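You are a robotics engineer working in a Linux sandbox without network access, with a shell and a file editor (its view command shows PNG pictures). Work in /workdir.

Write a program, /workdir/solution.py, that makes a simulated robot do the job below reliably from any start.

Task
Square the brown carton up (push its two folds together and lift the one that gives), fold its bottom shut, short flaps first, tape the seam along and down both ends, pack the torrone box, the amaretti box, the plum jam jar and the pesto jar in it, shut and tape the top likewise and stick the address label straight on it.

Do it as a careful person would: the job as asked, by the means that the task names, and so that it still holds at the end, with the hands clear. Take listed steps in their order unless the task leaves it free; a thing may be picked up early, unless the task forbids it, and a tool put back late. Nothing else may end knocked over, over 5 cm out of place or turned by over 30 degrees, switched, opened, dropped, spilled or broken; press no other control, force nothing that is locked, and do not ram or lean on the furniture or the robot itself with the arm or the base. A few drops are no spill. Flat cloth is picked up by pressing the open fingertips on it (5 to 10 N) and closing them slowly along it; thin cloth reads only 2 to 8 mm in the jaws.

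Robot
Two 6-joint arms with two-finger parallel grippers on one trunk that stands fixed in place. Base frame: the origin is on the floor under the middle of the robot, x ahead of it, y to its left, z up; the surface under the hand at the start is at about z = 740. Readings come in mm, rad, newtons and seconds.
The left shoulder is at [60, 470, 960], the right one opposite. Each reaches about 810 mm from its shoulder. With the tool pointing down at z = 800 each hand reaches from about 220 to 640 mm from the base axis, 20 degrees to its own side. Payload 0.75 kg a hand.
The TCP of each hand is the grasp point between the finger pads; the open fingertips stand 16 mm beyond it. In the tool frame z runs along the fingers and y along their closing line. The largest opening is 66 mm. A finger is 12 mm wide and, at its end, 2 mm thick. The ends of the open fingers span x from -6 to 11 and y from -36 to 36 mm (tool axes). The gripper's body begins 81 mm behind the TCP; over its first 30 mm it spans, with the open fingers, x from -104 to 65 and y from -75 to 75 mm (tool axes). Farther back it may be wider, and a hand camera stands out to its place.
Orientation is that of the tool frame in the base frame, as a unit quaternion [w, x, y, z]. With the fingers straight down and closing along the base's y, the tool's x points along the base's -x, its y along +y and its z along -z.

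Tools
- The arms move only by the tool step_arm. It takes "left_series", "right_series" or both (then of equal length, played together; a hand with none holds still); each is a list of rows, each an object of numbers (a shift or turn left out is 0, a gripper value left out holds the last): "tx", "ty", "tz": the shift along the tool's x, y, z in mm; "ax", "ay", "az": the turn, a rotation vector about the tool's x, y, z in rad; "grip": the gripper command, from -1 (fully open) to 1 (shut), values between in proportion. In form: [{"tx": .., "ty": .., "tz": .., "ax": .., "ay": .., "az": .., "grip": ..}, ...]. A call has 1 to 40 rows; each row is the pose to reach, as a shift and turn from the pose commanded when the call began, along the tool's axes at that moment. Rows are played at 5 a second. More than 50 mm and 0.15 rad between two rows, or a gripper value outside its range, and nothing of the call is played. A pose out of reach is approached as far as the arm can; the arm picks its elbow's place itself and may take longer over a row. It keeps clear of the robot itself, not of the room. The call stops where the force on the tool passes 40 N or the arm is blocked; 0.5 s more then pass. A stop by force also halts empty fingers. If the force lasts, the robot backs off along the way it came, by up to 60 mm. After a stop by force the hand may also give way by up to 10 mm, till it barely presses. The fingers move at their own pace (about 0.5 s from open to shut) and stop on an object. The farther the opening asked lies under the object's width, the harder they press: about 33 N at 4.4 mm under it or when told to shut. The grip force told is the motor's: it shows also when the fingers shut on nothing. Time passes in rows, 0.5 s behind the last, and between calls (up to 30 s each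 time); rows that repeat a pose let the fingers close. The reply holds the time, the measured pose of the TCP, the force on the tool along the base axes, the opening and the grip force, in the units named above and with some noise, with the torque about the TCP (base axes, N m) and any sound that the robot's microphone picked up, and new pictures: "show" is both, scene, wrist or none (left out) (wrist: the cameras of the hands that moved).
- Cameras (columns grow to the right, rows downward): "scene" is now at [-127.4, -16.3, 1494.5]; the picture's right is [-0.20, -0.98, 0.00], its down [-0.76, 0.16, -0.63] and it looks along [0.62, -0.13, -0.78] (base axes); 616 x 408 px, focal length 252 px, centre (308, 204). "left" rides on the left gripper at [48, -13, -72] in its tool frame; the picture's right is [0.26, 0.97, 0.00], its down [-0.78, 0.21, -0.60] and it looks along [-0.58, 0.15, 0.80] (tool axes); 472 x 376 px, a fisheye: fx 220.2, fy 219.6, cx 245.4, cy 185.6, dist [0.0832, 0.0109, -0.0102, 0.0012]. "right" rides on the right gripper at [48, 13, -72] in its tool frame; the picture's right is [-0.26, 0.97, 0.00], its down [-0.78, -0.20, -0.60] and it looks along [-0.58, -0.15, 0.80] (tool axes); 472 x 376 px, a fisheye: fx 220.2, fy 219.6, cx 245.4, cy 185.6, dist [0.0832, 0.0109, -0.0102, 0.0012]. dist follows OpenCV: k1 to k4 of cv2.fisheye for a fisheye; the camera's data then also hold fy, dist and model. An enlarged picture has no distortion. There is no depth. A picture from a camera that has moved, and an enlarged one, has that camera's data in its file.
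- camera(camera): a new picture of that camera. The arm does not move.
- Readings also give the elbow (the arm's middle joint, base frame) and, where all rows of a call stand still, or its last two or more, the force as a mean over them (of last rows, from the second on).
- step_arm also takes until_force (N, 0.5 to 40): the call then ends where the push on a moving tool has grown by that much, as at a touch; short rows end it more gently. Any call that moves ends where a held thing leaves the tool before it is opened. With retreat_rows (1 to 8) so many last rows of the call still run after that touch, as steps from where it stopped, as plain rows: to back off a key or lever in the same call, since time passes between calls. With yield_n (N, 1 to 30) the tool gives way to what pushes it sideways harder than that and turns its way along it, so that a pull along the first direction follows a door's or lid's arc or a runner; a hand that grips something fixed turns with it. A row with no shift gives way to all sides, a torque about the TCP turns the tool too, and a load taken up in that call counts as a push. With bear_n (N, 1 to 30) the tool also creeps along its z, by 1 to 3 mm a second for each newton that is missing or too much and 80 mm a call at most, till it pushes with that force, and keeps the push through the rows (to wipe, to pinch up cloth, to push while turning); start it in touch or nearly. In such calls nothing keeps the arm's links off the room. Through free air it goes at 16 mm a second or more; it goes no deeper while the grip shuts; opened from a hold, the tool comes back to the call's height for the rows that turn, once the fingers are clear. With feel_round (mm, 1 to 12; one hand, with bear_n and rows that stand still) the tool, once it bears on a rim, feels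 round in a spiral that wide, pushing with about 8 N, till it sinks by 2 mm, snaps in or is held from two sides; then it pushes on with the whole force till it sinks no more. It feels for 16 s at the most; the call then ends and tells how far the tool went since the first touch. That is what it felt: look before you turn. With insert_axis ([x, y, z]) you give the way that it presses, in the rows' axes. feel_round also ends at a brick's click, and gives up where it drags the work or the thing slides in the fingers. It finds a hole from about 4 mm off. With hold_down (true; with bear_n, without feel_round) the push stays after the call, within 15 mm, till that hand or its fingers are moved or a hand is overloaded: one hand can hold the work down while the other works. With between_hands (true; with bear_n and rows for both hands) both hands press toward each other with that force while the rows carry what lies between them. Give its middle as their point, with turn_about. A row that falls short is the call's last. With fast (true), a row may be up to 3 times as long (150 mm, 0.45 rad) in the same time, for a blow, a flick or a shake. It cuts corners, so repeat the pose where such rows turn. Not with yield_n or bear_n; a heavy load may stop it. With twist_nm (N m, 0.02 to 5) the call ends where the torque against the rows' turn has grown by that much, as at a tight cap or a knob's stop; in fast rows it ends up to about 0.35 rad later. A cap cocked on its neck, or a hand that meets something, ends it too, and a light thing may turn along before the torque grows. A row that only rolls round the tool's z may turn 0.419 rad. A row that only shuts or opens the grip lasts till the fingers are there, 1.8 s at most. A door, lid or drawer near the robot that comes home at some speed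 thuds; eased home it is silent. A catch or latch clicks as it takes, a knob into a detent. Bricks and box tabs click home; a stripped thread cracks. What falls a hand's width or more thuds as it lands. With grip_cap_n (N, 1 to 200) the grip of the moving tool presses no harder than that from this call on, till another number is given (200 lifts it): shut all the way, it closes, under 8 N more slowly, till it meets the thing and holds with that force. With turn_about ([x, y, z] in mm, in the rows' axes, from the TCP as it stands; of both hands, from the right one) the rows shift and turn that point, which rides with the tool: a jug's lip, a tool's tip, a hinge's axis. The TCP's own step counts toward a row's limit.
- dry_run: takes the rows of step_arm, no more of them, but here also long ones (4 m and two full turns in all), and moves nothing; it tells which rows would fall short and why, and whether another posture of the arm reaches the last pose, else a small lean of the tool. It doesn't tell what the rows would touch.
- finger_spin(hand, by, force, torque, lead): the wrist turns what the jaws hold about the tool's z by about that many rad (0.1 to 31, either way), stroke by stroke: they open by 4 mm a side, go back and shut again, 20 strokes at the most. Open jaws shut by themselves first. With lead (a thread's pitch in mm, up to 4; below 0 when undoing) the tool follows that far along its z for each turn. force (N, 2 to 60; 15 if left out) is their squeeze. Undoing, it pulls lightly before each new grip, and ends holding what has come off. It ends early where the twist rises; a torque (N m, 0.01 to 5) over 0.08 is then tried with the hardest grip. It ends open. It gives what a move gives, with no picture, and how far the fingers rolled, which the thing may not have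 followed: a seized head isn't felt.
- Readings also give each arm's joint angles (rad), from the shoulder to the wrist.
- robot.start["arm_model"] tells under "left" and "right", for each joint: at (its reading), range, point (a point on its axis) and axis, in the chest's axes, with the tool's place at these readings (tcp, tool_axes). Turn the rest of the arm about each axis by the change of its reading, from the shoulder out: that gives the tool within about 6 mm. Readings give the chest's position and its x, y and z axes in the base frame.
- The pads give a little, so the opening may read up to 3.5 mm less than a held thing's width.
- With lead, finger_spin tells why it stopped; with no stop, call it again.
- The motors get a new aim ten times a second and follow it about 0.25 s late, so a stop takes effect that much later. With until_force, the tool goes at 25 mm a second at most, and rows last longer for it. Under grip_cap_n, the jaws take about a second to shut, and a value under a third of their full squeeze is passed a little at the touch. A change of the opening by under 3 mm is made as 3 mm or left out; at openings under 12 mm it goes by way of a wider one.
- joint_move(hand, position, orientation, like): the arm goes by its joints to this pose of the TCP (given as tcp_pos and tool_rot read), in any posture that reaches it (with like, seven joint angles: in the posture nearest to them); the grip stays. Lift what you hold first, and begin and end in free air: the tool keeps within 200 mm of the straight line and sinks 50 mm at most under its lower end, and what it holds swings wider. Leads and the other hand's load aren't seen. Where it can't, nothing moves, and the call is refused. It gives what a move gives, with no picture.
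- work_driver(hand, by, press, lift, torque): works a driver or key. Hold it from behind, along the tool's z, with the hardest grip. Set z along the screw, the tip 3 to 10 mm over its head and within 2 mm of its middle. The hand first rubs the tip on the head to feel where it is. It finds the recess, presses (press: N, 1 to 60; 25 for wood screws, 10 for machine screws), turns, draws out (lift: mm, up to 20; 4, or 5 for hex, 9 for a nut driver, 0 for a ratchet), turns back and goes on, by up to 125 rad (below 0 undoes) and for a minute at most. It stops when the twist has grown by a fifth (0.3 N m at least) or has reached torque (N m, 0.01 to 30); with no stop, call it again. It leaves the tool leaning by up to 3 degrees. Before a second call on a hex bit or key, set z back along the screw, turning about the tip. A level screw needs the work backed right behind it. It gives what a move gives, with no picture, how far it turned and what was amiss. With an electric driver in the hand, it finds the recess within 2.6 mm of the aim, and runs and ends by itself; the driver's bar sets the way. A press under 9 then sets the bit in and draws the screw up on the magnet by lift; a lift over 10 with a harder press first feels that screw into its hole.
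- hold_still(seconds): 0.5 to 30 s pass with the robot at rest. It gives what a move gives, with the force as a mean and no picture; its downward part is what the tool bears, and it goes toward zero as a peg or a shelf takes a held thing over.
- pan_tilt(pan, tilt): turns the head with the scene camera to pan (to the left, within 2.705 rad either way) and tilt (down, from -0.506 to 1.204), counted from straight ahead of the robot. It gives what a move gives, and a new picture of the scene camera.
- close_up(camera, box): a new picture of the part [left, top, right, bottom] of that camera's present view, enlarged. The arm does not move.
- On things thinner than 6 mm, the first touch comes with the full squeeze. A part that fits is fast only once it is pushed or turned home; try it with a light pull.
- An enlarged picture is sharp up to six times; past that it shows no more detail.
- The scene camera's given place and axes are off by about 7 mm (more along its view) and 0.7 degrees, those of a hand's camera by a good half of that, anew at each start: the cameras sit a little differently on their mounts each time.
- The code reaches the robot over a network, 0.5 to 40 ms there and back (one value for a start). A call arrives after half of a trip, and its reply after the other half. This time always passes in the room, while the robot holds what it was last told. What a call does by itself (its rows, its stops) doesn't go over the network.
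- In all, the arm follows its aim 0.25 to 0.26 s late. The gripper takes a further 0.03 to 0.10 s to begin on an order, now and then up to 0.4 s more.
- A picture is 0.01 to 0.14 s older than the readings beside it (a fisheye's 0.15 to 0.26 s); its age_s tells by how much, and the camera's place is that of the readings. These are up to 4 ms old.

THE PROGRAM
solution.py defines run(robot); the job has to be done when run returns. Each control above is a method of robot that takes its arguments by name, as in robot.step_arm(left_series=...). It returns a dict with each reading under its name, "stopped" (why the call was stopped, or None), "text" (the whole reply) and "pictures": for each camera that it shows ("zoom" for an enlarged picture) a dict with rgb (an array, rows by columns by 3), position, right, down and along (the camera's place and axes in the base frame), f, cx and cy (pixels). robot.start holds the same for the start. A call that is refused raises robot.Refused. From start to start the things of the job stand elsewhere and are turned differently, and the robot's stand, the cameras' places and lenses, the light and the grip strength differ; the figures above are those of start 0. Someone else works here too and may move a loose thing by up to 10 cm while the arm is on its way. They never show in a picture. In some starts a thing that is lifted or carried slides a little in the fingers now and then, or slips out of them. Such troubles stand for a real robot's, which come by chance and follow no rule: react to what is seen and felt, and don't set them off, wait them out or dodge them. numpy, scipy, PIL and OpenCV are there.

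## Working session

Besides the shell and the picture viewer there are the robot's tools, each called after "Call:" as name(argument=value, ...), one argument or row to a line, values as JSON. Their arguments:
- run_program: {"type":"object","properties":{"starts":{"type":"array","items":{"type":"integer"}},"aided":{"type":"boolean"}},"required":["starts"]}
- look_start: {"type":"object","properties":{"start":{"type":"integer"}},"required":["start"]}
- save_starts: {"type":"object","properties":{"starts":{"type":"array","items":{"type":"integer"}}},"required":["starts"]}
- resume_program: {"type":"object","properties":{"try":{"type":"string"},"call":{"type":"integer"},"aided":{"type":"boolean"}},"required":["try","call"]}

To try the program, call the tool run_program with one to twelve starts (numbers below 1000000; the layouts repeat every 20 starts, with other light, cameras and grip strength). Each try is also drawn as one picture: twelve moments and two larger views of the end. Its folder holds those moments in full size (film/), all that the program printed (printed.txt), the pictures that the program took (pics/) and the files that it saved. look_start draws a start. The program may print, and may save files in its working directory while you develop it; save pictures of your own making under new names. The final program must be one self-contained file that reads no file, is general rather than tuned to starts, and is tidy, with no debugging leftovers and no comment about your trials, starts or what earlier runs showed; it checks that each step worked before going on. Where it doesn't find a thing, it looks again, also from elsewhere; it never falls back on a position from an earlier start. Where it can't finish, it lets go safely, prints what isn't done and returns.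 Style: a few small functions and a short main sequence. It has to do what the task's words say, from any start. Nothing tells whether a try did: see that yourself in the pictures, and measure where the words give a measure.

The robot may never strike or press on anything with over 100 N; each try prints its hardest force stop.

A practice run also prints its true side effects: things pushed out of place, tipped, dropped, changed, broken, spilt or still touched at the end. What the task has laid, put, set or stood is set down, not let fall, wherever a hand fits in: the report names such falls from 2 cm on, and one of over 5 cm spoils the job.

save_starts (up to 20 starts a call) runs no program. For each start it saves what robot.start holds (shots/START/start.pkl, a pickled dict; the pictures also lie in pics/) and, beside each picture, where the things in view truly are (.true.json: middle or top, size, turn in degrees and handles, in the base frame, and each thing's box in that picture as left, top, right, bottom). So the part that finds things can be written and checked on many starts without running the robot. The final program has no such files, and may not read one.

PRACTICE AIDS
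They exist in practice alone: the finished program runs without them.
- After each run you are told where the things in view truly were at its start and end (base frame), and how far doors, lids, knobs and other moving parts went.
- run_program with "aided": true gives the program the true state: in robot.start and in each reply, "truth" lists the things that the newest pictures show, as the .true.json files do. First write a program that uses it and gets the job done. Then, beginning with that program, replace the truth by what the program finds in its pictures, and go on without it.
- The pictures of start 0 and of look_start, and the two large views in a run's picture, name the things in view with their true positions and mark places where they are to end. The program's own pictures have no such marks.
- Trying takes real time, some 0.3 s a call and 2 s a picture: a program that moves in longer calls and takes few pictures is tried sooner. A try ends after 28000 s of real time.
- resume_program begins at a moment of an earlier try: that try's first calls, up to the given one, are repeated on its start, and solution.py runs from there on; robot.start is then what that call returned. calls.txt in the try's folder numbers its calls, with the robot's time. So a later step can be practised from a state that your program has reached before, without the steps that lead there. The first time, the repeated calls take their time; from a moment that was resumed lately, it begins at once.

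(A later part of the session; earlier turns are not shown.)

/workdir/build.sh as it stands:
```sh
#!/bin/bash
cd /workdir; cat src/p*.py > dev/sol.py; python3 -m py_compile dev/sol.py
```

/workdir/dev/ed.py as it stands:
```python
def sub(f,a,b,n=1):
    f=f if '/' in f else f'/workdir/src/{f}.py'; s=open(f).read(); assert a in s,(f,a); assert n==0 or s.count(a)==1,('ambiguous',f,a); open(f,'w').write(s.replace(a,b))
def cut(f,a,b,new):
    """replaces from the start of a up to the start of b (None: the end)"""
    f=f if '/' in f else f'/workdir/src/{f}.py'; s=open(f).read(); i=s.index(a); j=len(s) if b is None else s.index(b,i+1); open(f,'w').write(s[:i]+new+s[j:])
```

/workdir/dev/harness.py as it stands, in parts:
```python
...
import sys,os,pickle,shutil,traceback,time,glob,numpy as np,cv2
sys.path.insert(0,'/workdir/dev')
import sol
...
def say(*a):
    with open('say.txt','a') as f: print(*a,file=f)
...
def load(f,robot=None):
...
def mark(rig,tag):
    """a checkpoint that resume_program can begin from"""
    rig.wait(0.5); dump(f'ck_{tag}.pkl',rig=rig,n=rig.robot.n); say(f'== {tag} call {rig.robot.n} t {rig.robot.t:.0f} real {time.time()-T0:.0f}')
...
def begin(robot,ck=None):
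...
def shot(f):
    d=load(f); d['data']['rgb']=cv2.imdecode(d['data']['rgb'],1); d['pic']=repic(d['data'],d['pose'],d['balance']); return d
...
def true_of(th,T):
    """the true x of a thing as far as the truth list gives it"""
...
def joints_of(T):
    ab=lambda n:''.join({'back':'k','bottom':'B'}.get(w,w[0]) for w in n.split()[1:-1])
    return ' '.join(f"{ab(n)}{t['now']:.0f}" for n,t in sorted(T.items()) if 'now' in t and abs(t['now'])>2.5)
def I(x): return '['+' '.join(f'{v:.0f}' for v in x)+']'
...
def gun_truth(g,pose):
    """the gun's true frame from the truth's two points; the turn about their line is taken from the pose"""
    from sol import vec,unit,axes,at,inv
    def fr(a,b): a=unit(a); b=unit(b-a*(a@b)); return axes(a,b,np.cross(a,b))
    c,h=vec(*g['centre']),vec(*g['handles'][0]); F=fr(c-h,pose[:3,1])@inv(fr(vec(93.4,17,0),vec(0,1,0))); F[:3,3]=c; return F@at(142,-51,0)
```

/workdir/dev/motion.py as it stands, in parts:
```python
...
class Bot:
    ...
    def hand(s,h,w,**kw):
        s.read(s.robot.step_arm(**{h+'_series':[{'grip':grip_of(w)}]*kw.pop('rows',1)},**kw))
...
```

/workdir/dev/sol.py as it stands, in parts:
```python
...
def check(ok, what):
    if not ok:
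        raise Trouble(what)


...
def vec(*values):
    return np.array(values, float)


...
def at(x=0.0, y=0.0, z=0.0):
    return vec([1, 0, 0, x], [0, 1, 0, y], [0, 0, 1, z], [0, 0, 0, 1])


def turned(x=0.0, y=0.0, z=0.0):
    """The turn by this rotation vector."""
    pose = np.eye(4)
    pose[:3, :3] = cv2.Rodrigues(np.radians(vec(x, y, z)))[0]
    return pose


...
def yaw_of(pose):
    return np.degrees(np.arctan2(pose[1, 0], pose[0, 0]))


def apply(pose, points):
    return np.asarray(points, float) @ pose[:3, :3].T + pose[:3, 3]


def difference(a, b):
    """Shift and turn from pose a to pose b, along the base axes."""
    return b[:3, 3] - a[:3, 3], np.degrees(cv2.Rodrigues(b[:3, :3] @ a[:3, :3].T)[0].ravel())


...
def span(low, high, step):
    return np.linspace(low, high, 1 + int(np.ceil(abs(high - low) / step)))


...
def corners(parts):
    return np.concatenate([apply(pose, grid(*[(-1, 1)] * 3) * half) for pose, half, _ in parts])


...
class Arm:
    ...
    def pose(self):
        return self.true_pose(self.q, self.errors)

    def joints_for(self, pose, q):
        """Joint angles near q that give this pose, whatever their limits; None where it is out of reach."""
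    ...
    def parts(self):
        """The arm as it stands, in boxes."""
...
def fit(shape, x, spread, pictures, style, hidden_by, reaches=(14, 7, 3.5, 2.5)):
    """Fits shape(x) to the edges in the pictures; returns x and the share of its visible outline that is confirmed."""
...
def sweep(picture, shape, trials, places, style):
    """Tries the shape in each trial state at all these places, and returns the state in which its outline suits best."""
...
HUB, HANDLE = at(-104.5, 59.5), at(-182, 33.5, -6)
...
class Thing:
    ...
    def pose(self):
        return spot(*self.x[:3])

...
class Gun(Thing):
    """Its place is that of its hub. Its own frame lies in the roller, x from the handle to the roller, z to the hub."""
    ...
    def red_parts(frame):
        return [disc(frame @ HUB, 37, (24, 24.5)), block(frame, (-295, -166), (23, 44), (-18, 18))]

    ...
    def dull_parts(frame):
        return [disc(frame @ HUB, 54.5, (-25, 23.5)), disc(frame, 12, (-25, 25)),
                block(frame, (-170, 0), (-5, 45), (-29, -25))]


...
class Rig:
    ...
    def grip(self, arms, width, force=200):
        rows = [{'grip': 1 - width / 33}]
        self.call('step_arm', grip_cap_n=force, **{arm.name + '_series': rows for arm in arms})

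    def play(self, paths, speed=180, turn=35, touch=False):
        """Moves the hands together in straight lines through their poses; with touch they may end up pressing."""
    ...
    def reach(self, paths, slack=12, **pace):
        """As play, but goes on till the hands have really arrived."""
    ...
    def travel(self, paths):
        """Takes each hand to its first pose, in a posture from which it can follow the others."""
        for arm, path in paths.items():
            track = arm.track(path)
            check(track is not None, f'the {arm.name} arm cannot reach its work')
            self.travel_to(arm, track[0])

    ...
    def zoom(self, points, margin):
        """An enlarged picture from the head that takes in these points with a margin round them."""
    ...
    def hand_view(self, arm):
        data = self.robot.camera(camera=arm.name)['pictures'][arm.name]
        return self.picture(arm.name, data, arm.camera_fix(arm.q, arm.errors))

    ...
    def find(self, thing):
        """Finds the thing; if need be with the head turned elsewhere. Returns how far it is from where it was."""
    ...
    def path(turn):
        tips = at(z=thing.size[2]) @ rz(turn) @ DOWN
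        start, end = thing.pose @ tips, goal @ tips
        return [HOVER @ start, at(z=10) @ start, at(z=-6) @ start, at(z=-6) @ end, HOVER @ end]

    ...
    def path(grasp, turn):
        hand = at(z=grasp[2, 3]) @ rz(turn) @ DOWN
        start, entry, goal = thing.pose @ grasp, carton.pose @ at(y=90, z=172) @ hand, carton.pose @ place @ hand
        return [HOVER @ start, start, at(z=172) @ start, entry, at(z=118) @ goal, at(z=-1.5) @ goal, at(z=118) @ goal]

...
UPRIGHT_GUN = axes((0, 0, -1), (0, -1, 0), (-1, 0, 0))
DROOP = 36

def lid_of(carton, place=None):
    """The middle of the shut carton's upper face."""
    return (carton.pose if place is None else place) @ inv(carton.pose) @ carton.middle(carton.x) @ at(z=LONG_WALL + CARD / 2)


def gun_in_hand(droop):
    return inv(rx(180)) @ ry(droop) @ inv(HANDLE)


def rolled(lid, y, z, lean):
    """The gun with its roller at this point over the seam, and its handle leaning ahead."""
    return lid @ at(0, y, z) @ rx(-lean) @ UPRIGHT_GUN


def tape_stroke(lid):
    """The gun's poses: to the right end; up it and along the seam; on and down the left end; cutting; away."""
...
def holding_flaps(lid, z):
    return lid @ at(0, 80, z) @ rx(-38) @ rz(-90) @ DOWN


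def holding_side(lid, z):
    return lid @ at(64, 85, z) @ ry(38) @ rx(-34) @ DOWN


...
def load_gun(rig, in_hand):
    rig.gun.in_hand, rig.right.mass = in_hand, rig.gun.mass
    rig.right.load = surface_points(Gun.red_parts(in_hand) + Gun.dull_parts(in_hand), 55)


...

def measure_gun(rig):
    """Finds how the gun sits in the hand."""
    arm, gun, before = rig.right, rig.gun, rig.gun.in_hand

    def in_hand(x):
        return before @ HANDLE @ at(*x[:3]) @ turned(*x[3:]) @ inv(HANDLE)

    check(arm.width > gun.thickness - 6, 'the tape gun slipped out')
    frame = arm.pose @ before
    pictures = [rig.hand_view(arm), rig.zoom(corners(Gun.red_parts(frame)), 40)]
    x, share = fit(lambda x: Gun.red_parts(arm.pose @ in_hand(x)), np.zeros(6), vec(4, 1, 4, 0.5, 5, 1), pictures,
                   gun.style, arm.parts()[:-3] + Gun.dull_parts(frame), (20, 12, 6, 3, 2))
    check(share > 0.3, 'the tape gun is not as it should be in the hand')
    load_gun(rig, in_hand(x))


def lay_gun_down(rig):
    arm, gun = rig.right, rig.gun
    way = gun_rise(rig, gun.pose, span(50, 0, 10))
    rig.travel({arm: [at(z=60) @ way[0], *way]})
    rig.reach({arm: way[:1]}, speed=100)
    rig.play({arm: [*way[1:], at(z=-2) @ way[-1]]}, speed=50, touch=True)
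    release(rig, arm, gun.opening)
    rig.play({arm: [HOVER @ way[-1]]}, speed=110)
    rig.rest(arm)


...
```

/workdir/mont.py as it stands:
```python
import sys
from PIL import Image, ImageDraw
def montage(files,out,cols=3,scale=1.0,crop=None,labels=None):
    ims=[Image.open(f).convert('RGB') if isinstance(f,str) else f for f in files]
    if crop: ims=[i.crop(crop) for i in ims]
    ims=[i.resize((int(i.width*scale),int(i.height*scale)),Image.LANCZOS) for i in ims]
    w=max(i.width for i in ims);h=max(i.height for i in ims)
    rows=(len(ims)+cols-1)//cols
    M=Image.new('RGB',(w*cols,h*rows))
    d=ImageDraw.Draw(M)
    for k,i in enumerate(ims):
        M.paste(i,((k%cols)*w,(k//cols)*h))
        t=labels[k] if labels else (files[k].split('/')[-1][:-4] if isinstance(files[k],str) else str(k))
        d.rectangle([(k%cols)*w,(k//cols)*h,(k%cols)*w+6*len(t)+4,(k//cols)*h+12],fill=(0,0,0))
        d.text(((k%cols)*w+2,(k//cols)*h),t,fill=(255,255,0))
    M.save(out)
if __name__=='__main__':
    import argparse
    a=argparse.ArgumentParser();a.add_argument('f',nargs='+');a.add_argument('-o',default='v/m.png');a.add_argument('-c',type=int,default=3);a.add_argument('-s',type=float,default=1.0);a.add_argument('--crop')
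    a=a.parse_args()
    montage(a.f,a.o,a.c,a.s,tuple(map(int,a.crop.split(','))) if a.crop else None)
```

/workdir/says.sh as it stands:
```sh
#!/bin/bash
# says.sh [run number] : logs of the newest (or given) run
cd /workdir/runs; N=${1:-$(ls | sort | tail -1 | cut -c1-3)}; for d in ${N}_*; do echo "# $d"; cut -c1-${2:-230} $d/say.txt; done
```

View /workdir/v/a.png

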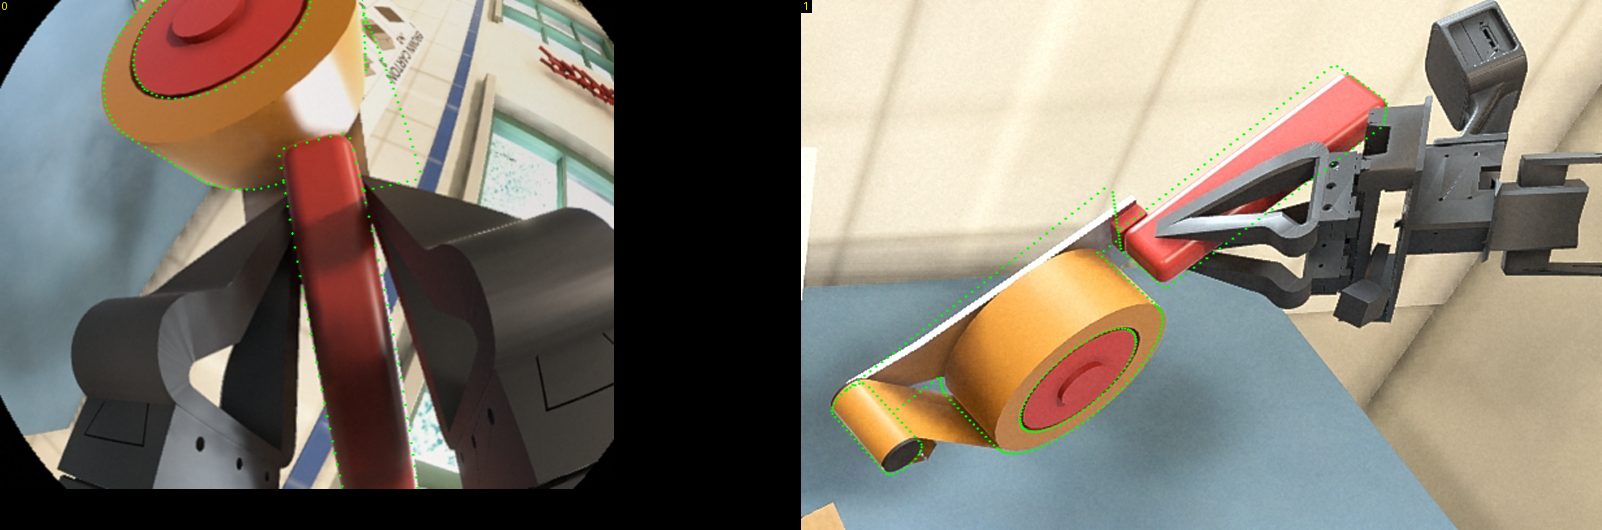

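```bash
cd /workdir; python3 - <<'EOF'
import sys; sys.path.insert(0,'/workdir/dev')
from ed import *
cut('p9','def measure_gun(','def lay_gun_down','''def measure_gun(rig):
    """Finds how the gun sits in the hand."""
    arm, gun = rig.right, rig.gun

    def in_hand(x):
        return gun.in_hand @ HANDLE @ at(*x[:3]) @ turned(*x[3:]) @ inv(HANDLE)

    check(arm.width > gun.thickness - 6, 'the tape gun slipped out')
    pictures = [rig.hand_view(arm), rig.zoom(corners(Gun.red_parts(arm.pose @ gun.in_hand)), 40)]
    gun.in_hand = gun_in_hand(sweep(pictures[0], lambda x: Gun.red_parts(arm.pose @ gun_in_hand(x[2])),
                                    span(20, 68, 3), np.zeros((1, 2)), gun.style)[2])
    for _ in range(2):
        x, share = fit(lambda x: Gun.red_parts(arm.pose @ in_hand(x)), np.zeros(6), vec(4, 1, 4, 1, 5, 2), pictures,
                       gun.style, arm.parts()[:-3] + Gun.dull_parts(arm.pose @ gun.in_hand), (10, 6, 3, 2))
        load_gun(rig, in_hand(x))
    check(share > 0.4, 'the tape gun is not as it should be in the hand')


''')
sub('p9','DROOP = 36','DROOP = 42')
EOF
./build.sh
cat >> dev/harness.py <<'EOF'
def begin_shot(robot,run,n_shot,n,ck):
    """begins with the rig as it was at a picture of a run; ck=(run,step) gives the head's view"""
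    rig=begin(robot,ck); new=load(glob.glob(f'/workdir/runs/{run}*/shots/{n_shot:04d}.pkl')[0],rig.robot)['rig']; new.head_view=rig.head_view; new.robot=rig.robot; new.robot.n=n; return new
def gunlook(rig,lid,tag='',wide=90):
    """where the roller is, truly and as read, in the lid's frame"""
    from sol import vec,inv,corners,apply,at,HANDLE,difference
    L=rig.robot; arm=rig.right; F=arm.pose@rig.gun.in_hand; rig.zoom(np.r_[apply(F,[(0,0,0),(-200,50,0)]),apply(lid,[(0,-118,-40),(0,118,-40)])],wide*.5); T={k:L.T[k] for k in L.fresh}
    G=at(*np.r_[getattr(rig,'gauge',vec(-4,-1))[:2],0]); d=lambda F:(lambda M:I([*M[:3,3],np.degrees(np.arcsin(-M[1,0])),np.degrees(np.arcsin(M[0,0]))]))(inv(lid)@F)
    t=T.get('red tape gun'); c=T.get('C'); ct=true_of(rig.carton,T) if c else None
    say(f' g{L.n} {tag} read',d(F),'true',d(G@gun_truth(t,F)) if t else '-','C',I(np.r_[apply(inv(lid)@G,[*ct[:2],0])[:2],ct[2]-sol.yaw_of(lid),c['centre'][2]]) if c else '-','F',I(inv(lid)[:3,:3]@L.last['right_wrist_force']),f'w{arm.width:.1f}',' '.join(w for w in joints_of(T).split() if w[0] in 'kf' and len(w)>3),[n for n in T if 'tape' in n and 'gun' not in n] or '')
EOF
cat > solution.py <<'EOF'
import sys; sys.path.insert(0,'/workdir/dev')
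from harness import *
from sol import *
def run(robot):
    rig=begin_shot(robot,'074',348,349,('070','6')); carton,left,right=rig.carton,rig.left,rig.right; left.width=66
    def stroke(): return [[pose @ inv(rig.gun.in_hand) for pose in leg] for leg in tape_stroke(lid_of(carton))]
    measure_gun(rig)
    rig.travel({left: [holding_flaps(lid_of(carton), z) for z in (95, -16)]})
    rig.reach({left: [holding_flaps(lid_of(carton), 70)]})
    rig.play({left: [holding_flaps(lid_of(carton), -16)]}, speed=50, touch=True)
    carton.x[4:] = 90; rig.find(carton)
    lid, (come, first, second, cut, leave) = lid_of(carton), stroke()
    rig.reach({right: come}); mark(rig,'a'); gunlook(rig,lid,'come')
    for p in first: rig.play({right:[p]}, speed=30, turn=20, touch=True); gunlook(rig,lid)
    mark(rig,'b')
    rig.play({left: [holding_flaps(lid, 35)]}); gunlook(rig,lid,'left off')
    rig.grip([left], 0)
    rig.reach({left: [holding_side(lid, 25)]})
    rig.play({left: [holding_side(lid, -12)]}, speed=50, touch=True); mark(rig,'c')
    for p in second+cut+leave: rig.play({right:[p]}, speed=30, turn=20, touch=True); gunlook(rig,lid)
EOF
```

```text
(no output)
```

Call:
resume_program(
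  try="074_start6",
  call=349,
  aided=true,
)

```text
start 6: the program ran to its end; ended at 509 s after 48 calls; force stops 0; side effects: gift carton back bottom is still touched; gift gun is still touched; picture: runs/075_start6/film.png
truly, at the start (base frame, mm): brown carton middle [372.0, -134.0, 742.0], turned -99.0 degrees; torrone box middle [318.0, 86.0, 755.0], turned -98.0 degrees; brown carton inside top [323.0, -126.0, 823.0], turned -99.0 degrees; amaretti box middle [368.0, 254.0, 758.0], turned 61.0 degrees; plum jam jar middle [399.0, 83.0, 770.0], turned -1.0 degrees; pesto jar middle [232.0, 165.0, 770.0], turned -177.0 degrees; address label middle [506.0, 173.0, 815.0], turned -90.0 degrees; brown carton left wall middle [377.0, -99.0, 748.0], turned to 2.0 degrees (shut 90.0, open 0.0); brown carton left bottom flap middle [286.0, -85.0, 748.0], turned to 0.0 degrees (shut 90.0, open 0.0); brown carton front bottom flap middle [277.0, -119.0, 742.0], turned to 0.0 degrees (shut 90.0, open 0.0); brown carton left top flap middle [469.0, -113.0, 748.0], turned to 0.0 degrees (shut 90.0, open 0.0); label feeder middle [532.0, 173.0, 777.0], turned -90.0 degrees; brown carton front top flap middle [467.0, -148.0, 742.0], turned to 0.0 degrees (shut 90.0, open 0.0); brown carton back wall middle [348.0, -292.0, 751.0], turned to 178.0 degrees (shut 90.0, open 0.0); brown carton back bottom flap middle [253.0, -277.0, 751.0], turned to 0.0 degrees (shut 90.0, open 0.0); brown carton back top flap middle [443.0, -306.0, 751.0], turned to 0.0 degrees (shut 90.0, open 0.0)
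truly, at the end (base frame, mm): brown carton middle [273.0, -243.0, 876.0], turned -64.0 degrees; torrone box middle [587.0, 442.0, 755.0], turned -180.0 degrees; brown carton inside top [346.0, -207.0, 926.0], turned -64.0 degrees; amaretti box middle [427.0, 442.0, 758.0], turned 3.0 degrees; plum jam jar middle [585.0, 352.0, 770.0], turned -1.0 degrees; pesto jar middle [302.0, 443.0, 770.0], turned -172.0 degrees; address label middle [506.0, 173.0, 815.0], turned -90.0 degrees; brown carton left bottom flap middle [312.0, -135.0, 925.0], turned to 94.8 degrees (shut 90.0, open 0.0); red tape gun middle [254.0, -29.0, 1127.0], turned -77.0 degrees; brown carton back bottom flap middle [380.0, -183.0, 934.0], turned to 86.8 degrees (shut 90.0, open 0.0); brown carton left wall middle [293.0, -99.0, 876.0], turned to 92.3 degrees (shut 90.0, open 0.0); brown carton back wall middle [416.0, -165.0, 876.0], turned to 87.7 degrees (shut 90.0, open 0.0); brown carton front bottom flap middle [301.0, -229.0, 957.0], turned to 51.6 degrees (shut 90.0, open 0.0); brown carton left top flap middle [293.0, -99.0, 784.0], turned to -0.0 degrees (shut 90.0, open 0.0); brown carton right bottom flap middle [377.0, -273.0, 925.0], turned to 94.2 degrees (shut 90.0, open 0.0); brown carton right wall middle [397.0, -309.0, 876.0], turned to 92.3 degrees (shut 90.0, open 0.0)
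truly, parts that move: brown carton left wall turns from 90 (shut) to 0 (open) degrees: 2 at the start, 2 to 92.3 on the way, 92.3 at the end; brown carton left bottom flap turns from 90 (shut) to 0 (open) degrees: 0 at the start, 0 to 94.8 on the way, 94.8 at the end; brown carton front bottom flap turns from 90 (shut) to 0 (open) degrees: 0 at the start, 0 to 90.4 on the way, 51.6 at the end; brown carton left top flap turns from 90 (shut) to 0 (open) degrees: 0 at the start, 0 to 0 on the way, -0 at the end; brown carton front top flap turns from 90 (shut) to 0 (open) degrees: 0 at the start, -0.4 to 0.2 on the way, -0 at the end; brown carton back wall turns from 90 (shut) to 0 (open) degrees: 178 at the start, 87.7 to 178 on the way, 87.7 at the end; brown carton back bottom flap turns from 90 (shut) to 0 (open) degrees: 0 at the start, 0 to 90.4 on the way, 86.8 at the end; brown carton back top flap turns from 90 (shut) to 0 (open) degrees: 0 at the start, -0.1 to 0.2 on the way, -0.1 at the end
```

```bash
cd /workdir; ./says.sh; cat runs/075*/printed.txt | tail -5
```

```text
# 075_start6
== a call 360 t 454 real 56
 g361 come read [1 -153 -50 -70 0] true [-4 -151 -50 -71 -2] C [-0 2 -1 876] F [-0 -0 -2] w21.8 kB90 fB90 
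 g363  read [7 -132 -51 -69 3] true [2 -131 -50 -70 1] C [-0 2 -1 876] F [3 -16 -7] w21.8 kB90 fB90 
 g365  read [6 -132 -10 -69 3] true [2 -131 -14 -69 1] C [-0 2 -1 876] F [0 -7 -9] w22.0 kB90 fB90 
 g367  read [3 -130 -2 -50 1] true [1 -131 -7 -48 0] C [-0 2 -1 876] F [-1 -6 -8] w22.0 kB90 fB90 
 g369  read [2 -123 1 -25 1] true [1 -132 -6 -21 -0] C [-0 2 -1 876] F [0 -4 -8] w22.3 kB90 fB90 
 g371  read [5 -107 2 -8 1] true [2 -133 -7 1 -1] C [-0 2 -1 876] F [1 -9 -8] w24.4 kB90 fB90 
 g373  read [7 -14 11 -1 1] true [-25 -1 13 -5 -9] C [-0 2 -1 876] F [-4 -2 -4] w22.0 kB90 fB90 
== b call 374 t 473 real 86
 g376 left off read [7 -14 12 -1 1] true [-24 -1 13 -5 -9] C [-0 2 -1 876] F [-3 -2 -3] w22.0 kB87 fB90 
== c call 381 t 483 real 100
 g383  read [8 88 13 9 1] true [-25 98 13 6 -9] C [-0 2 -1 876] F [-3 -5 -2] w22.0 kB87 fB90 
 g385  read [4 119 9 25 1] true [-31 124 7 23 -11] C [-0 -3 -1 876] F [-3 -6 -6] w21.8 kB87 fB73 
 g387  read [1 123 -4 47 -0] true [-32 130 -8 44 -11] C [-0 -3 -1 876] F [-5 -10 -7] w21.8 kB87 fB53 
 g389  read [1 121 -16 65 0] true [-32 125 -22 62 -10] C [-1 -8 -1 876] F [-5 -13 -6] w21.8 kB87 fB53 
 g391  read [0 121 -51 65 0] true [-33 126 -59 62 -10] C [0 -11 -1 876] F [1 2 -2] w21.8 kB87 fB53 
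 g393  read [-0 130 -50 39 1] true [-32 136 -53 37 -10] C [0 -11 -1 876] F [6 13 -2] w21.8 kB87 fB52 
 g395  read [1 166 -43 39 -0] true [-30 171 -47 37 -10] C [0 -11 -1 876] F [-6 -12 -7] w21.8 kB87 fB52 
 g397  read [1 166 52 30 0] true [-18 169 44 28 -6] C [0 -11 -1 876] F [1 1 -7] w21.8 kB87 fB52 
```

```bash
cd /workdir; cat > dev/pics.py <<'EOF'
"""pics.py RUN cols scale N.. : montage of a run's shots -> v/a.png"""
import sys; sys.path[:0]=['/workdir/dev','/workdir']
from harness import *
from mont import montage
from PIL import Image
run=glob.glob(f'/workdir/runs/{sys.argv[1]}*')[0]; N=[int(a) for a in sys.argv[4:]]
montage([Image.fromarray(shot(f'{run}/shots/{n:04d}.pkl')['data']['rgb']) for n in N],'/workdir/v/a.png',int(sys.argv[2]),float(sys.argv[3]),labels=list(map(str,N)))
EOF
python3 dev/pics.py 075 3 0.85 363 367 371 373 383 387 391 393 397
```

```text
(no output)
```

View /workdir/v/a.png

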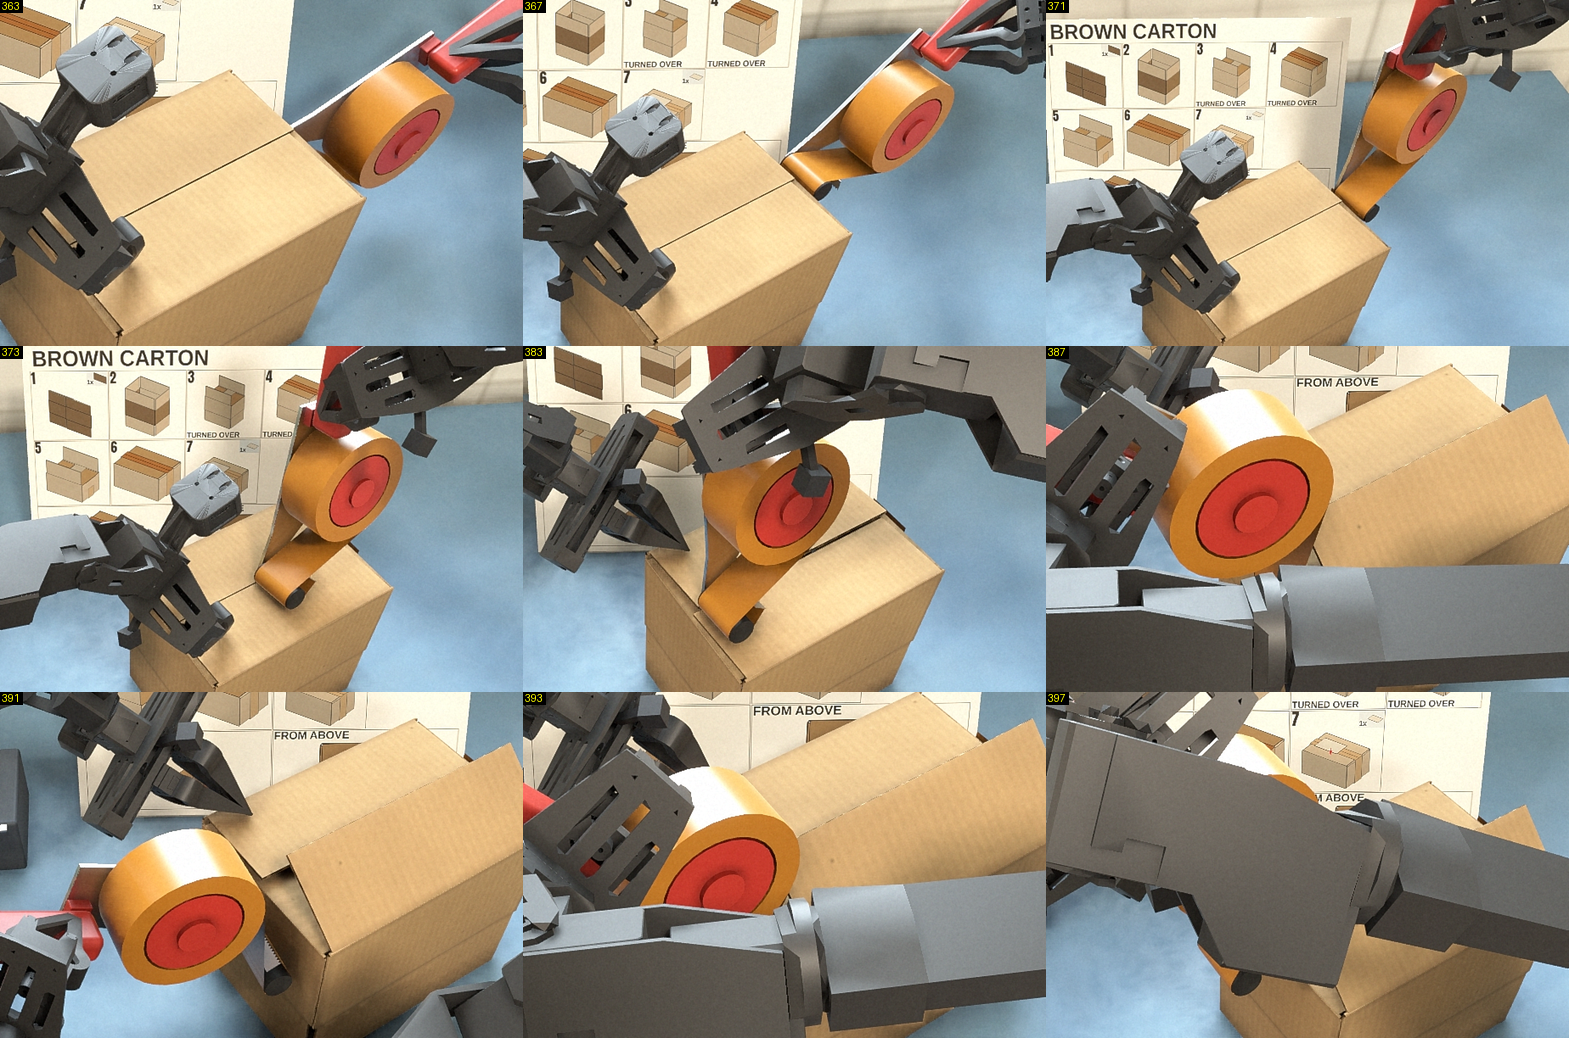

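```bash
cd /workdir; for r in 046 047 052 053; do echo "## $r"; cat runs/${r}_*/solution.py | tail -n +3 | cut -c1-260; cut -c1-170 runs/${r}_*/say.txt | head -30; done
```

```text
## 046
def run(robot):
    b=begin(robot); setgoal(b.L,H(-13))
    m=lambda w,**k:b.move(right=w,press=both,**{'speed':30,**k})
    m([G(-120,-55,-10)],dwell=5); look(b,'touch')
    m([G(-120,-5,-10)]); look(b,'up')
    m([G(-120,2,-10),G(-112,4,-10),G(-100,4,-5)]); look(b,'corner')
    m([G(-30,4,10)]); look(b,'top')
touch t280 C [295 -43 876] -93.0 90 kBf=90 kw=92 fBf=90 lBf=94 ltf=0 lw=88 rBf=95 rw=88 FL [ 0. -0. 17.] FR [-3. -9. -7.]
     roller u,z,x: true [-131.7  -56.5    8.1] read [-126.2  -53.1    8. ] lean -6.7 roll -0.2 []
up t283 C [295 -43 876] -93.0 90 kBf=90 kw=92 fBf=90 ftf=0 lBf=94 ltf=0 lw=88 rBf=95 FL [ 0.  1. 18.] FR [ 1. -3. -9.]
     roller u,z,x: true [-129.7   -7.4    8. ] read [-126.2   -4.9    6.8] lean -6.7 roll -0.8 []
corner t285 C [295 -43 876] -93.0 90 kBf=90 kw=92 fBf=90 ftf=0 lBf=94 ltf=0 lw=88 rBf=95 FL [ 0.  0. 16.] FR [ -3. -10.  -4.]
     roller u,z,x: true [-126.3    5.    10.2] read [-110.8   10.2   13. ] lean 1.8 roll -0.2 []
top t290 C [294 -43 876] -93.0 90 kBf=90 kw=92 fBf=90 ftf=1 lBf=94 ltf=0 lw=88 rBf=95 FL [ 0. -1. 17.] FR [ -3. -10.  -4.]
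     roller u,z,x: true [-22.1  11.5   2.9] read [-26.4  15.7   7.8] lean 8.7 roll 0.0 []
## 047
def run(robot):
    b=begin(robot); setgoal(b.L,H(-13)); setgoal(b.R,G(-30,4,10))
    m=lambda w,**k:b.move(right=w,press=('right',),**{'speed':30,**k})
    b.move([H(30,100),H(100,250)]); b.aim('left',(560,150,1020),c+[0,-30,20]); say(b.L.p,b.L.q)
    def lk(t): look(b,t); b.cam('left'); b.zoom(c+[0,-30,20],230,'left'); say(b.last['text'][-300:].replace('\n',' | ') if 0 else '')
    lk('free')
    m([G(-20,35,10)]); lk('lift')
    m([G(30,40,10)]); lk('ahead')
    m([G(30,4,10)]); lk('down')
## 052
def run(robot):
    b=begin(robot); setgoal(b.L,H(-15))
    m=lambda w,**k:b.move(right=w,press=both,**{'speed':30,**k})
    def lk(t): b.truth(robot.camera(camera='scene')); look2(b,t)
    def view(): b.go(right=[G(-200,-30,-70),G(-250,-60,-60,-60)],speed=120); b.cam('right'); b.zoom(c+[0,-118,-30],200,'right')
    b.go(right=[G(-200,40,-35)])
    b.jump('right',*G(-200,40,-50),like=[1,-.1,2.3,1.3,-.5,-.1]); say(b.R.q)
    b.go(right=[G(-150,-45,-72)]); m([G(-112,-45,-72)],dwell=3); lk('flat'); m([G(-112,-20,-72)],dwell=3); lk('moved'); view()
    b.go(right=[G(-170,40,-50),G(-80,35,-32)]); m([G(-80,2,-32)],dwell=3); lk('top'); m([G(-116,2,-32),G(-120,-3,-45),G(-114,-15,-62)],speed=20); lk('corner'); m([G(-112,-50,-72)],speed=20); lk('down'); view()
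in hand [154.2  31.4 124.8] 37.02066108367347
[-0.3 -0.7  2.5  1.2  0.8 -0.5]
flat C [300.0, -37.0, 876.0] roller true [-119.4  -47.3    7.8] read [-120.3  -46.     9.4] lean -71.3 read -71.5 F [-1.4 -6.3 -1.4] 21.8
moved C [300.0, -36.0, 878.0] roller true [-117.5  -25.4    4.6] read [-117.6  -23.5    4.6] lean -71.3 read -71.6 F [ -0.7  -3.2 -11.9] 21.8
## 053
def run(robot):
    b=begin(robot); setgoal(b.L,H(-15)); b.move([H(-20)],press=both); c[:2]=382.5,-40; d[:]=0,1,0
    m=lambda w,**k:b.move(right=w,press=both,**{'speed':30,**k})
    def lk(t): b.truth(robot.camera(camera='scene')); look2(b,t)
    def view(): b.go(right=[G(-200,-30,-50),G(-270,-110,-10,-40)],speed=120); b.cam('right'); b.zoom(c+[0,-118,-30],200,'right')
    view()
    b.go(right=[G(-170,40,-30),G(-80,35,-32)]); m([G(-80,2,-32)],dwell=3); lk('top'); m([G(-116,2,-32),G(-121,-3,-40),G(-116,-15,-45)],speed=20); lk('corner'); m([G(-115,-50,-50)],speed=20); lk('down'); b.zoom(c+[0,-118,0],250); view()
in hand [156.   31.5 124.1] 36.58637807832129
top C [300.0, -37.0, 876.0] roller true [-73.6  12.4   2.1] read [-75.2  10.    1.5] lean -34.5 read -33.4 F [-0.5 -0.9  2.9] 21.8
corner C [300.0, -37.0, 876.0] roller true [-99.8  11.4  -0.7] read [-110.3   -6.6    1.2] lean -53.2 read -46.6 F [0.8 1.6 2.8] 23.0
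down C [302.0, -37.0, 876.0] roller true [-96.5  17.7  -0.8] read [-109.7  -21.7   15. ] lean -66.4 read -53.8 F [-1.  -2.5  8.1] 25.0cut: 'runs/047_*/say.txt': No such file or directory
```

```bash
cd /workdir; cat > solution.py <<'EOF'
import sys; sys.path.insert(0,'/workdir/dev')
from harness import *
from sol import *
def run(robot):
    rig=begin(robot,('075','a')); carton,left,right=rig.carton,rig.left,rig.right; lid=lid_of(carton); e=118.5
    def go(*P,look=True,speed=30):
        rig.play({right:[rolled(lid,*p)@inv(rig.gun.in_hand) for p in P]},speed=speed,turn=20,touch=True); look and gunlook(rig,lid,str(P[-1]))
    go((-e+3,-52,-70)); go((-e+3,-4,-70)); go((-e-16,-2,-68),(-e-12,22,-45),(-e+11,26,-15))
    measure_gun(rig); mark(rig,'b')
    go((-e+11,3,-12)); go((-15,3,0))
    rig.play({left: [holding_flaps(lid, 35)]}); gunlook(rig,lid,'left off')
    rig.grip([left], 0)
    rig.reach({left: [holding_side(lid, 25)]})
    rig.play({left: [holding_side(lid, -18)]}, speed=50, touch=True); mark(rig,'c')
    go((e-8,3,15)); go((e-4,24,25),(e+18,20,50),(e+22,-6,66)); measure_gun(rig); mark(rig,'d')
    go((e-3,-6,66)); go((e-3,-52,66)); mark(rig,'e'); go((e+2,-52,40)); go((e+45,-45,40),(e+45,50,30),speed=90)
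    rig.play({left: [holding_side(lid, 25), at(40, 120, 90) @ holding_side(lid, 25)]}); go((e-20,80,10),(-e-60,80,-20),speed=120); mark(rig,'f'); rig.hand_view(left); rig.hand_view(right)
EOF
```

```text
(no output)
```

Call:
resume_program(
  try="075_start6",
  call=360,
  aided=true,
)

```text
start 6: the program crashed; ended at 492 s after 23 calls; force stops 0; side effects: gift carton back bottom is still touched; gift gun is still touched; picture: runs/076_start6/film.png
truly, at the start (base frame, mm): brown carton middle [372.0, -134.0, 742.0], turned -99.0 degrees; torrone box middle [318.0, 86.0, 755.0], turned -98.0 degrees; brown carton inside top [323.0, -126.0, 823.0], turned -99.0 degrees; amaretti box middle [368.0, 254.0, 758.0], turned 61.0 degrees; plum jam jar middle [399.0, 83.0, 770.0], turned -1.0 degrees; pesto jar middle [232.0, 165.0, 770.0], turned -177.0 degrees; address label middle [506.0, 173.0, 815.0], turned -90.0 degrees; brown carton left wall middle [377.0, -99.0, 748.0], turned to 2.0 degrees (shut 90.0, open 0.0); brown carton left bottom flap middle [286.0, -85.0, 748.0], turned to 0.0 degrees (shut 90.0, open 0.0); brown carton front bottom flap middle [277.0, -119.0, 742.0], turned to 0.0 degrees (shut 90.0, open 0.0); brown carton left top flap middle [469.0, -113.0, 748.0], turned to 0.0 degrees (shut 90.0, open 0.0); label feeder middle [532.0, 173.0, 777.0], turned -90.0 degrees; brown carton front top flap middle [467.0, -148.0, 742.0], turned to 0.0 degrees (shut 90.0, open 0.0); brown carton back wall middle [348.0, -292.0, 751.0], turned to 178.0 degrees (shut 90.0, open 0.0); brown carton back bottom flap middle [253.0, -277.0, 751.0], turned to 0.0 degrees (shut 90.0, open 0.0); brown carton back top flap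 middle [443.0, -306.0, 751.0], turned to 0.0 degrees (shut 90.0, open 0.0)
truly, at the end (base frame, mm): brown carton middle [267.0, -231.0, 876.0], turned -64.0 degrees; torrone box middle [587.0, 442.0, 755.0], turned -180.0 degrees; brown carton inside top [340.0, -195.0, 926.0], turned -64.0 degrees; amaretti box middle [427.0, 442.0, 758.0], turned 3.0 degrees; plum jam jar middle [585.0, 352.0, 770.0], turned -1.0 degrees; pesto jar middle [302.0, 443.0, 770.0], turned -172.0 degrees; address label middle [506.0, 173.0, 815.0], turned -90.0 degrees; brown carton left bottom flap middle [307.0, -130.0, 925.0], turned to 94.8 degrees (shut 90.0, open 0.0); red tape gun middle [297.0, -104.0, 1086.0], turned -70.0 degrees; brown carton back bottom flap middle [380.0, -183.0, 932.0], turned to 90.4 degrees (shut 90.0, open 0.0); brown carton left wall middle [290.0, -93.0, 876.0], turned to 87.6 degrees (shut 90.0, open 0.0); brown carton back wall middle [417.0, -165.0, 876.0], turned to 92.4 degrees (shut 90.0, open 0.0); brown carton front bottom flap middle [304.0, -213.0, 932.0], turned to 90.4 degrees (shut 90.0, open 0.0); brown carton left top flap middle [290.0, -93.0, 784.0], turned to -0.0 degrees (shut 90.0, open 0.0); brown carton right bottom flap middle [377.0, -266.0, 925.0], turned to 94.2 degrees (shut 90.0, open 0.0); brown carton back top flap middle [417.0, -165.0, 780.0], turned to 0.2 degrees (shut 90.0, open 0.0)
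truly, parts that move: brown carton left wall turns from 90 (shut) to 0 (open) degrees: 2 at the start, 2 to 87.6 on the way, 87.6 at the end; brown carton left bottom flap turns from 90 (shut) to 0 (open) degrees: 0 at the start, 0 to 94.8 on the way, 94.8 at the end; brown carton front bottom flap turns from 90 (shut) to 0 (open) degrees: 0 at the start, 0 to 90.4 on the way, 90.4 at the end; brown carton left top flap turns from 90 (shut) to 0 (open) degrees: 0 at the start, 0 to 0 on the way, -0 at the end; brown carton front top flap turns from 90 (shut) to 0 (open) degrees: 0 at the start, -0.4 to 0 on the way, -0 at the end; brown carton back wall turns from 90 (shut) to 0 (open) degrees: 178 at the start, 92.4 to 178 on the way, 92.4 at the end; brown carton back bottom flap turns from 90 (shut) to 0 (open) degrees: 0 at the start, 0 to 90.4 on the way, 90.4 at the end; brown carton back top flap turns from 90 (shut) to 0 (open) degrees: 0 at the start, 0 to 0.2 on the way, 0.2 at the end
Traceback (most recent call last):
  File "solution.py", line 15, in run
    go((e-8,3,15)); go((e-4,24,25),(e+18,20,50),(e+22,-6,66)); measure_gun(rig); mark(rig,'d')
                    ~~^^^^^^^^^^^^^^^^^^^^^^^^^^^^^^^^^^^^^^^
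  File "solution.py", line 7, in go
    rig.play({right:[rolled(lid,*p)@inv(rig.gun.in_hand) for p in P]},speed=speed,turn=20,touch=True); look and gunlook(rig,lid,str(P[-1]))
    ~~~~~~~~^^^^^^^^^^^^^^^^^^^^^^^^^^^^^^^^^^^^^^^^^^^^^^^^^^^^^^^^^^^^^^^^^^^^^^^^^^^^^^^^^^^^^^^^^
  File "/workdir/dev/sol.py", line 756, in play
    plans = [arm.plan(poses) for arm, poses in zip(paths, steps)]
             ~~~~~~~~^^^^^^^
  File "/workdir/dev/sol.py", line 285, in plan
    check(track is not None, f'the {self.name} arm cannot follow its path')
    ~~~~~^^^^^^^^^^^^^^^^^^^^^^^^^^^^^^^^^^^^^^^^^^^^^^^^^^^^^^^^^^^^^^^^^^
  File "/workdir/dev/sol.py", line 25, in check
    raise Trouble(what)
sol.Trouble: the right arm cannot follow its path
```

```bash
cd /workdir; ./says.sh; cat runs/076*/printed.txt | tail -5; ls runs/076*/shots
```

```text
# 076_start6
 g362 (-115.5, -52, -70) read [7 -132 -50 -69 3] true [2 -131 -51 -70 1] C [-0 2 -1 876] F [2 -15 -7] w21.8 kB90 fB90 
 g364 (-115.5, -4, -70) read [5 -131 -6 -69 2] true [2 -131 -10 -69 1] C [-0 2 -1 876] F [-1 -6 -10] w22.0 kB90 fB90 
 g366 (-107.5, 26, -15) read [0 -107 27 -16 -0] true [-4 -109 26 -15 -2] C [-0 2 -1 876] F [0 -2 -8] w22.0 kB90 fB90 
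== b call 369 t 468 real 35
 g371 (-107.5, 3, -12) read [4 -106 9 -13 1] true [3 -96 11 -16 0] C [-0 2 -1 876] F [4 -3 3] w21.8 kB90 fB90 
 g373 (-15, 3, 0) read [7 -13 11 -1 1] true [4 -3 10 -4 -0] C [-0 2 -1 876] F [-3 -3 -2] w21.8 kB90 fB90 
 g375 left off read [7 -12 11 -1 1] true [4 -3 10 -4 -0] C [0 3 -1 876] F [-3 -1 -3] w21.8 kB90 fB90 
== c call 381 t 485 real 61
 g383 (110.5, 3, 15) read [1 116 6 14 0] true [-0 126 2 11 -1] C [0 3 -1 876] F [-4 -5 -6] w21.8 kB90 fB90 
    check(track is not None, f'the {self.name} arm cannot follow its path')
    ~~~~~^^^^^^^^^^^^^^^^^^^^^^^^^^^^^^^^^^^^^^^^^^^^^^^^^^^^^^^^^^^^^^^^^^
  File "/workdir/dev/sol.py", line 25, in check
    raise Trouble(what)
sol.Trouble: the right arm cannot follow its path
0362.pkl
0364.pkl
0366.pkl
0367.pkl
0368.pkl
0371.pkl
0373.pkl
0375.pkl
0383.pkl
```

```bash
cd /workdir; python3 dev/pics.py 076 3 0.85 364 366 371 373 375 383
```

```text
(no output)
```

View /workdir/v/a.png

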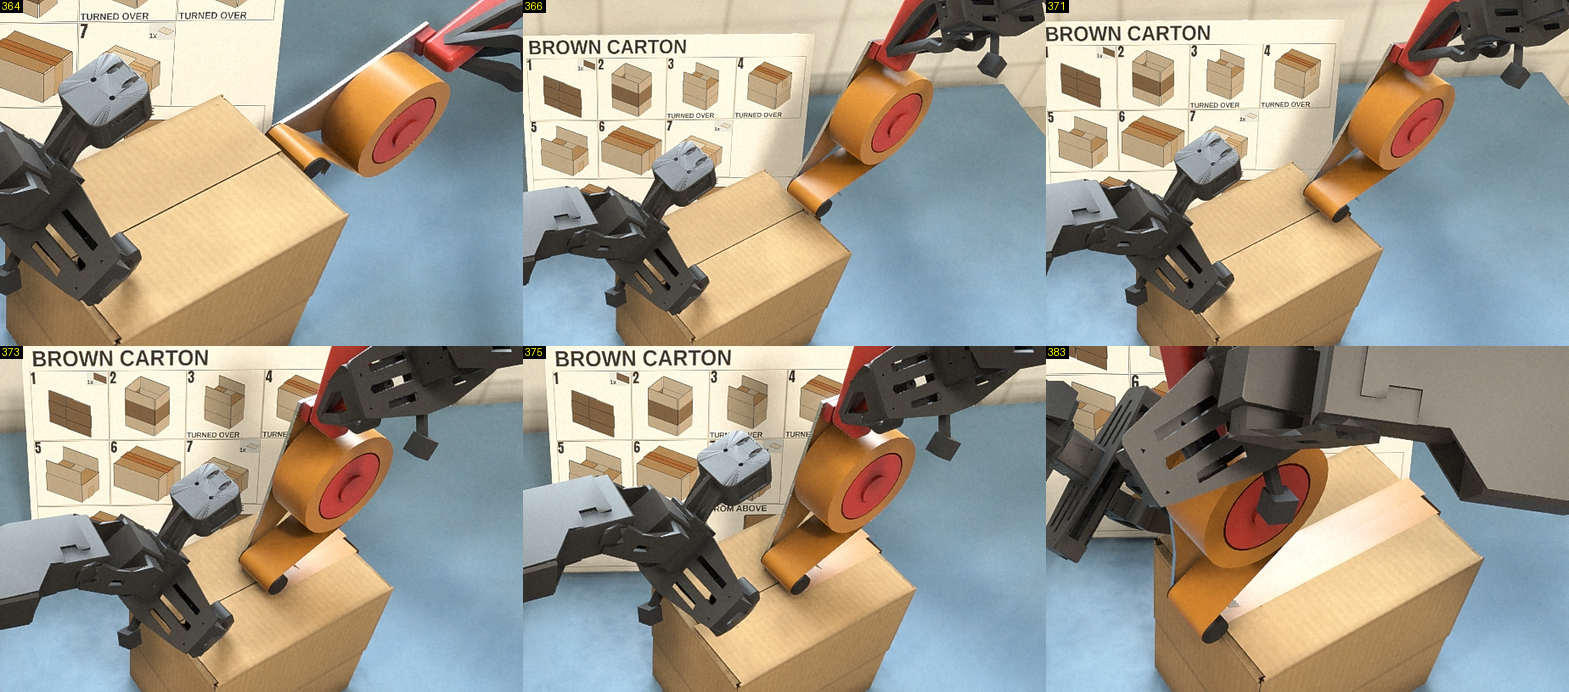

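```bash
cd /workdir; cat > /tmp/a.py <<'EOF'
import sys; sys.path.insert(0,'/workdir/dev')
from world import *
rig=shot('runs/076_start6/shots/0383.pkl')['rig']; arm=rig.right; lid=lid_of(rig.carton); e=118.5
print(difference(gun_in_hand(0)@HANDLE,rig.gun.in_hand@HANDLE),np.degrees(arm.q),arm.errors[:6])
P=[(-e-70,30,-55),(-e-35,-52,-70),(-e+3,-52,-70),(-e+3,-4,-70),(-e-12,22,-45),(-e+11,26,-5),(-15,3,0),(e-8,3,5),(e-4,24,25),(e+18,20,50),(e+22,-6,66),(e-3,-6,66),(e-3,-52,66),(e+2,-52,40),(e+45,-45,40),(e+45,50,30)]
q=shot('runs/076_start6/shots/0362.pkl')['rig'].right.q
for p in P:
    pose=rolled(lid,*p)@inv(rig.gun.in_hand); r=arm.joints_for(pose,q); q=q if r is None else r
    print(p,None if r is None else I(np.degrees(q)),round(norm(apply(pose,(0,0,-216))-arm.points[1])),I(apply(pose,(0,0,-216))))
EOF
python3 /tmp/a.py
```

```text
(array([-3.6,  0.6, -5.2]), array([  2.3, -47.1,  -2.8])) [ 77.1   0.1  87.  -40.4  69.9  55.9] [-0.3  0.6 -0.1  1.2  2.7 -5.4]
(-188.5, 30, -55) [-31 18 93 64 89 -41] 461 [429 -696 1118]
(-153.5, -52, -70) [-31 35 102 71 88 -55] 428 [427 -691 954]
(-115.5, -52, -70) [-28 31 110 73 85 -58] 397 [410 -657 954]
(-115.5, -4, -70) [-28 24 109 73 87 -51] 399 [410 -657 1002]
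(-130.5, 22, -45) [-23 2 106 61 78 -43] 412 [389 -616 1160]
(-107.5, 26, -5) [13 -23 107 18 54 -11] 405 [293 -423 1289]
(-15, 3, 0) [42 -23 111 -11 48 25] 391 [238 -314 1271]
(110.5, 3, 5) [70 -8 97 -33 60 55] 444 [169 -176 1274]
(114.5, 24, 25) [83 10 73 -46 82 51] 517 [116 -68 1280]
(136.5, 20, 50) [92 42 36 -62 104 34] 588 [49 65 1204]
(140.5, -6, 66) None 611 [21 122 1106]
(115.5, -6, 66) [93 53 35 -70 107 29] 589 [32 100 1106]
(115.5, -52, 66) [93 53 43 -68 104 37] 579 [32 100 1060]
(120.5, -52, 40) [88 26 71 -54 86 55] 522 [77 9 1167]
(163.5, -45, 40) [91 35 55 -54 92 51] 560 [58 47 1174]
(163.5, 50, 30) [88 27 44 -50 97 42] 579 [81 0 1296]
```

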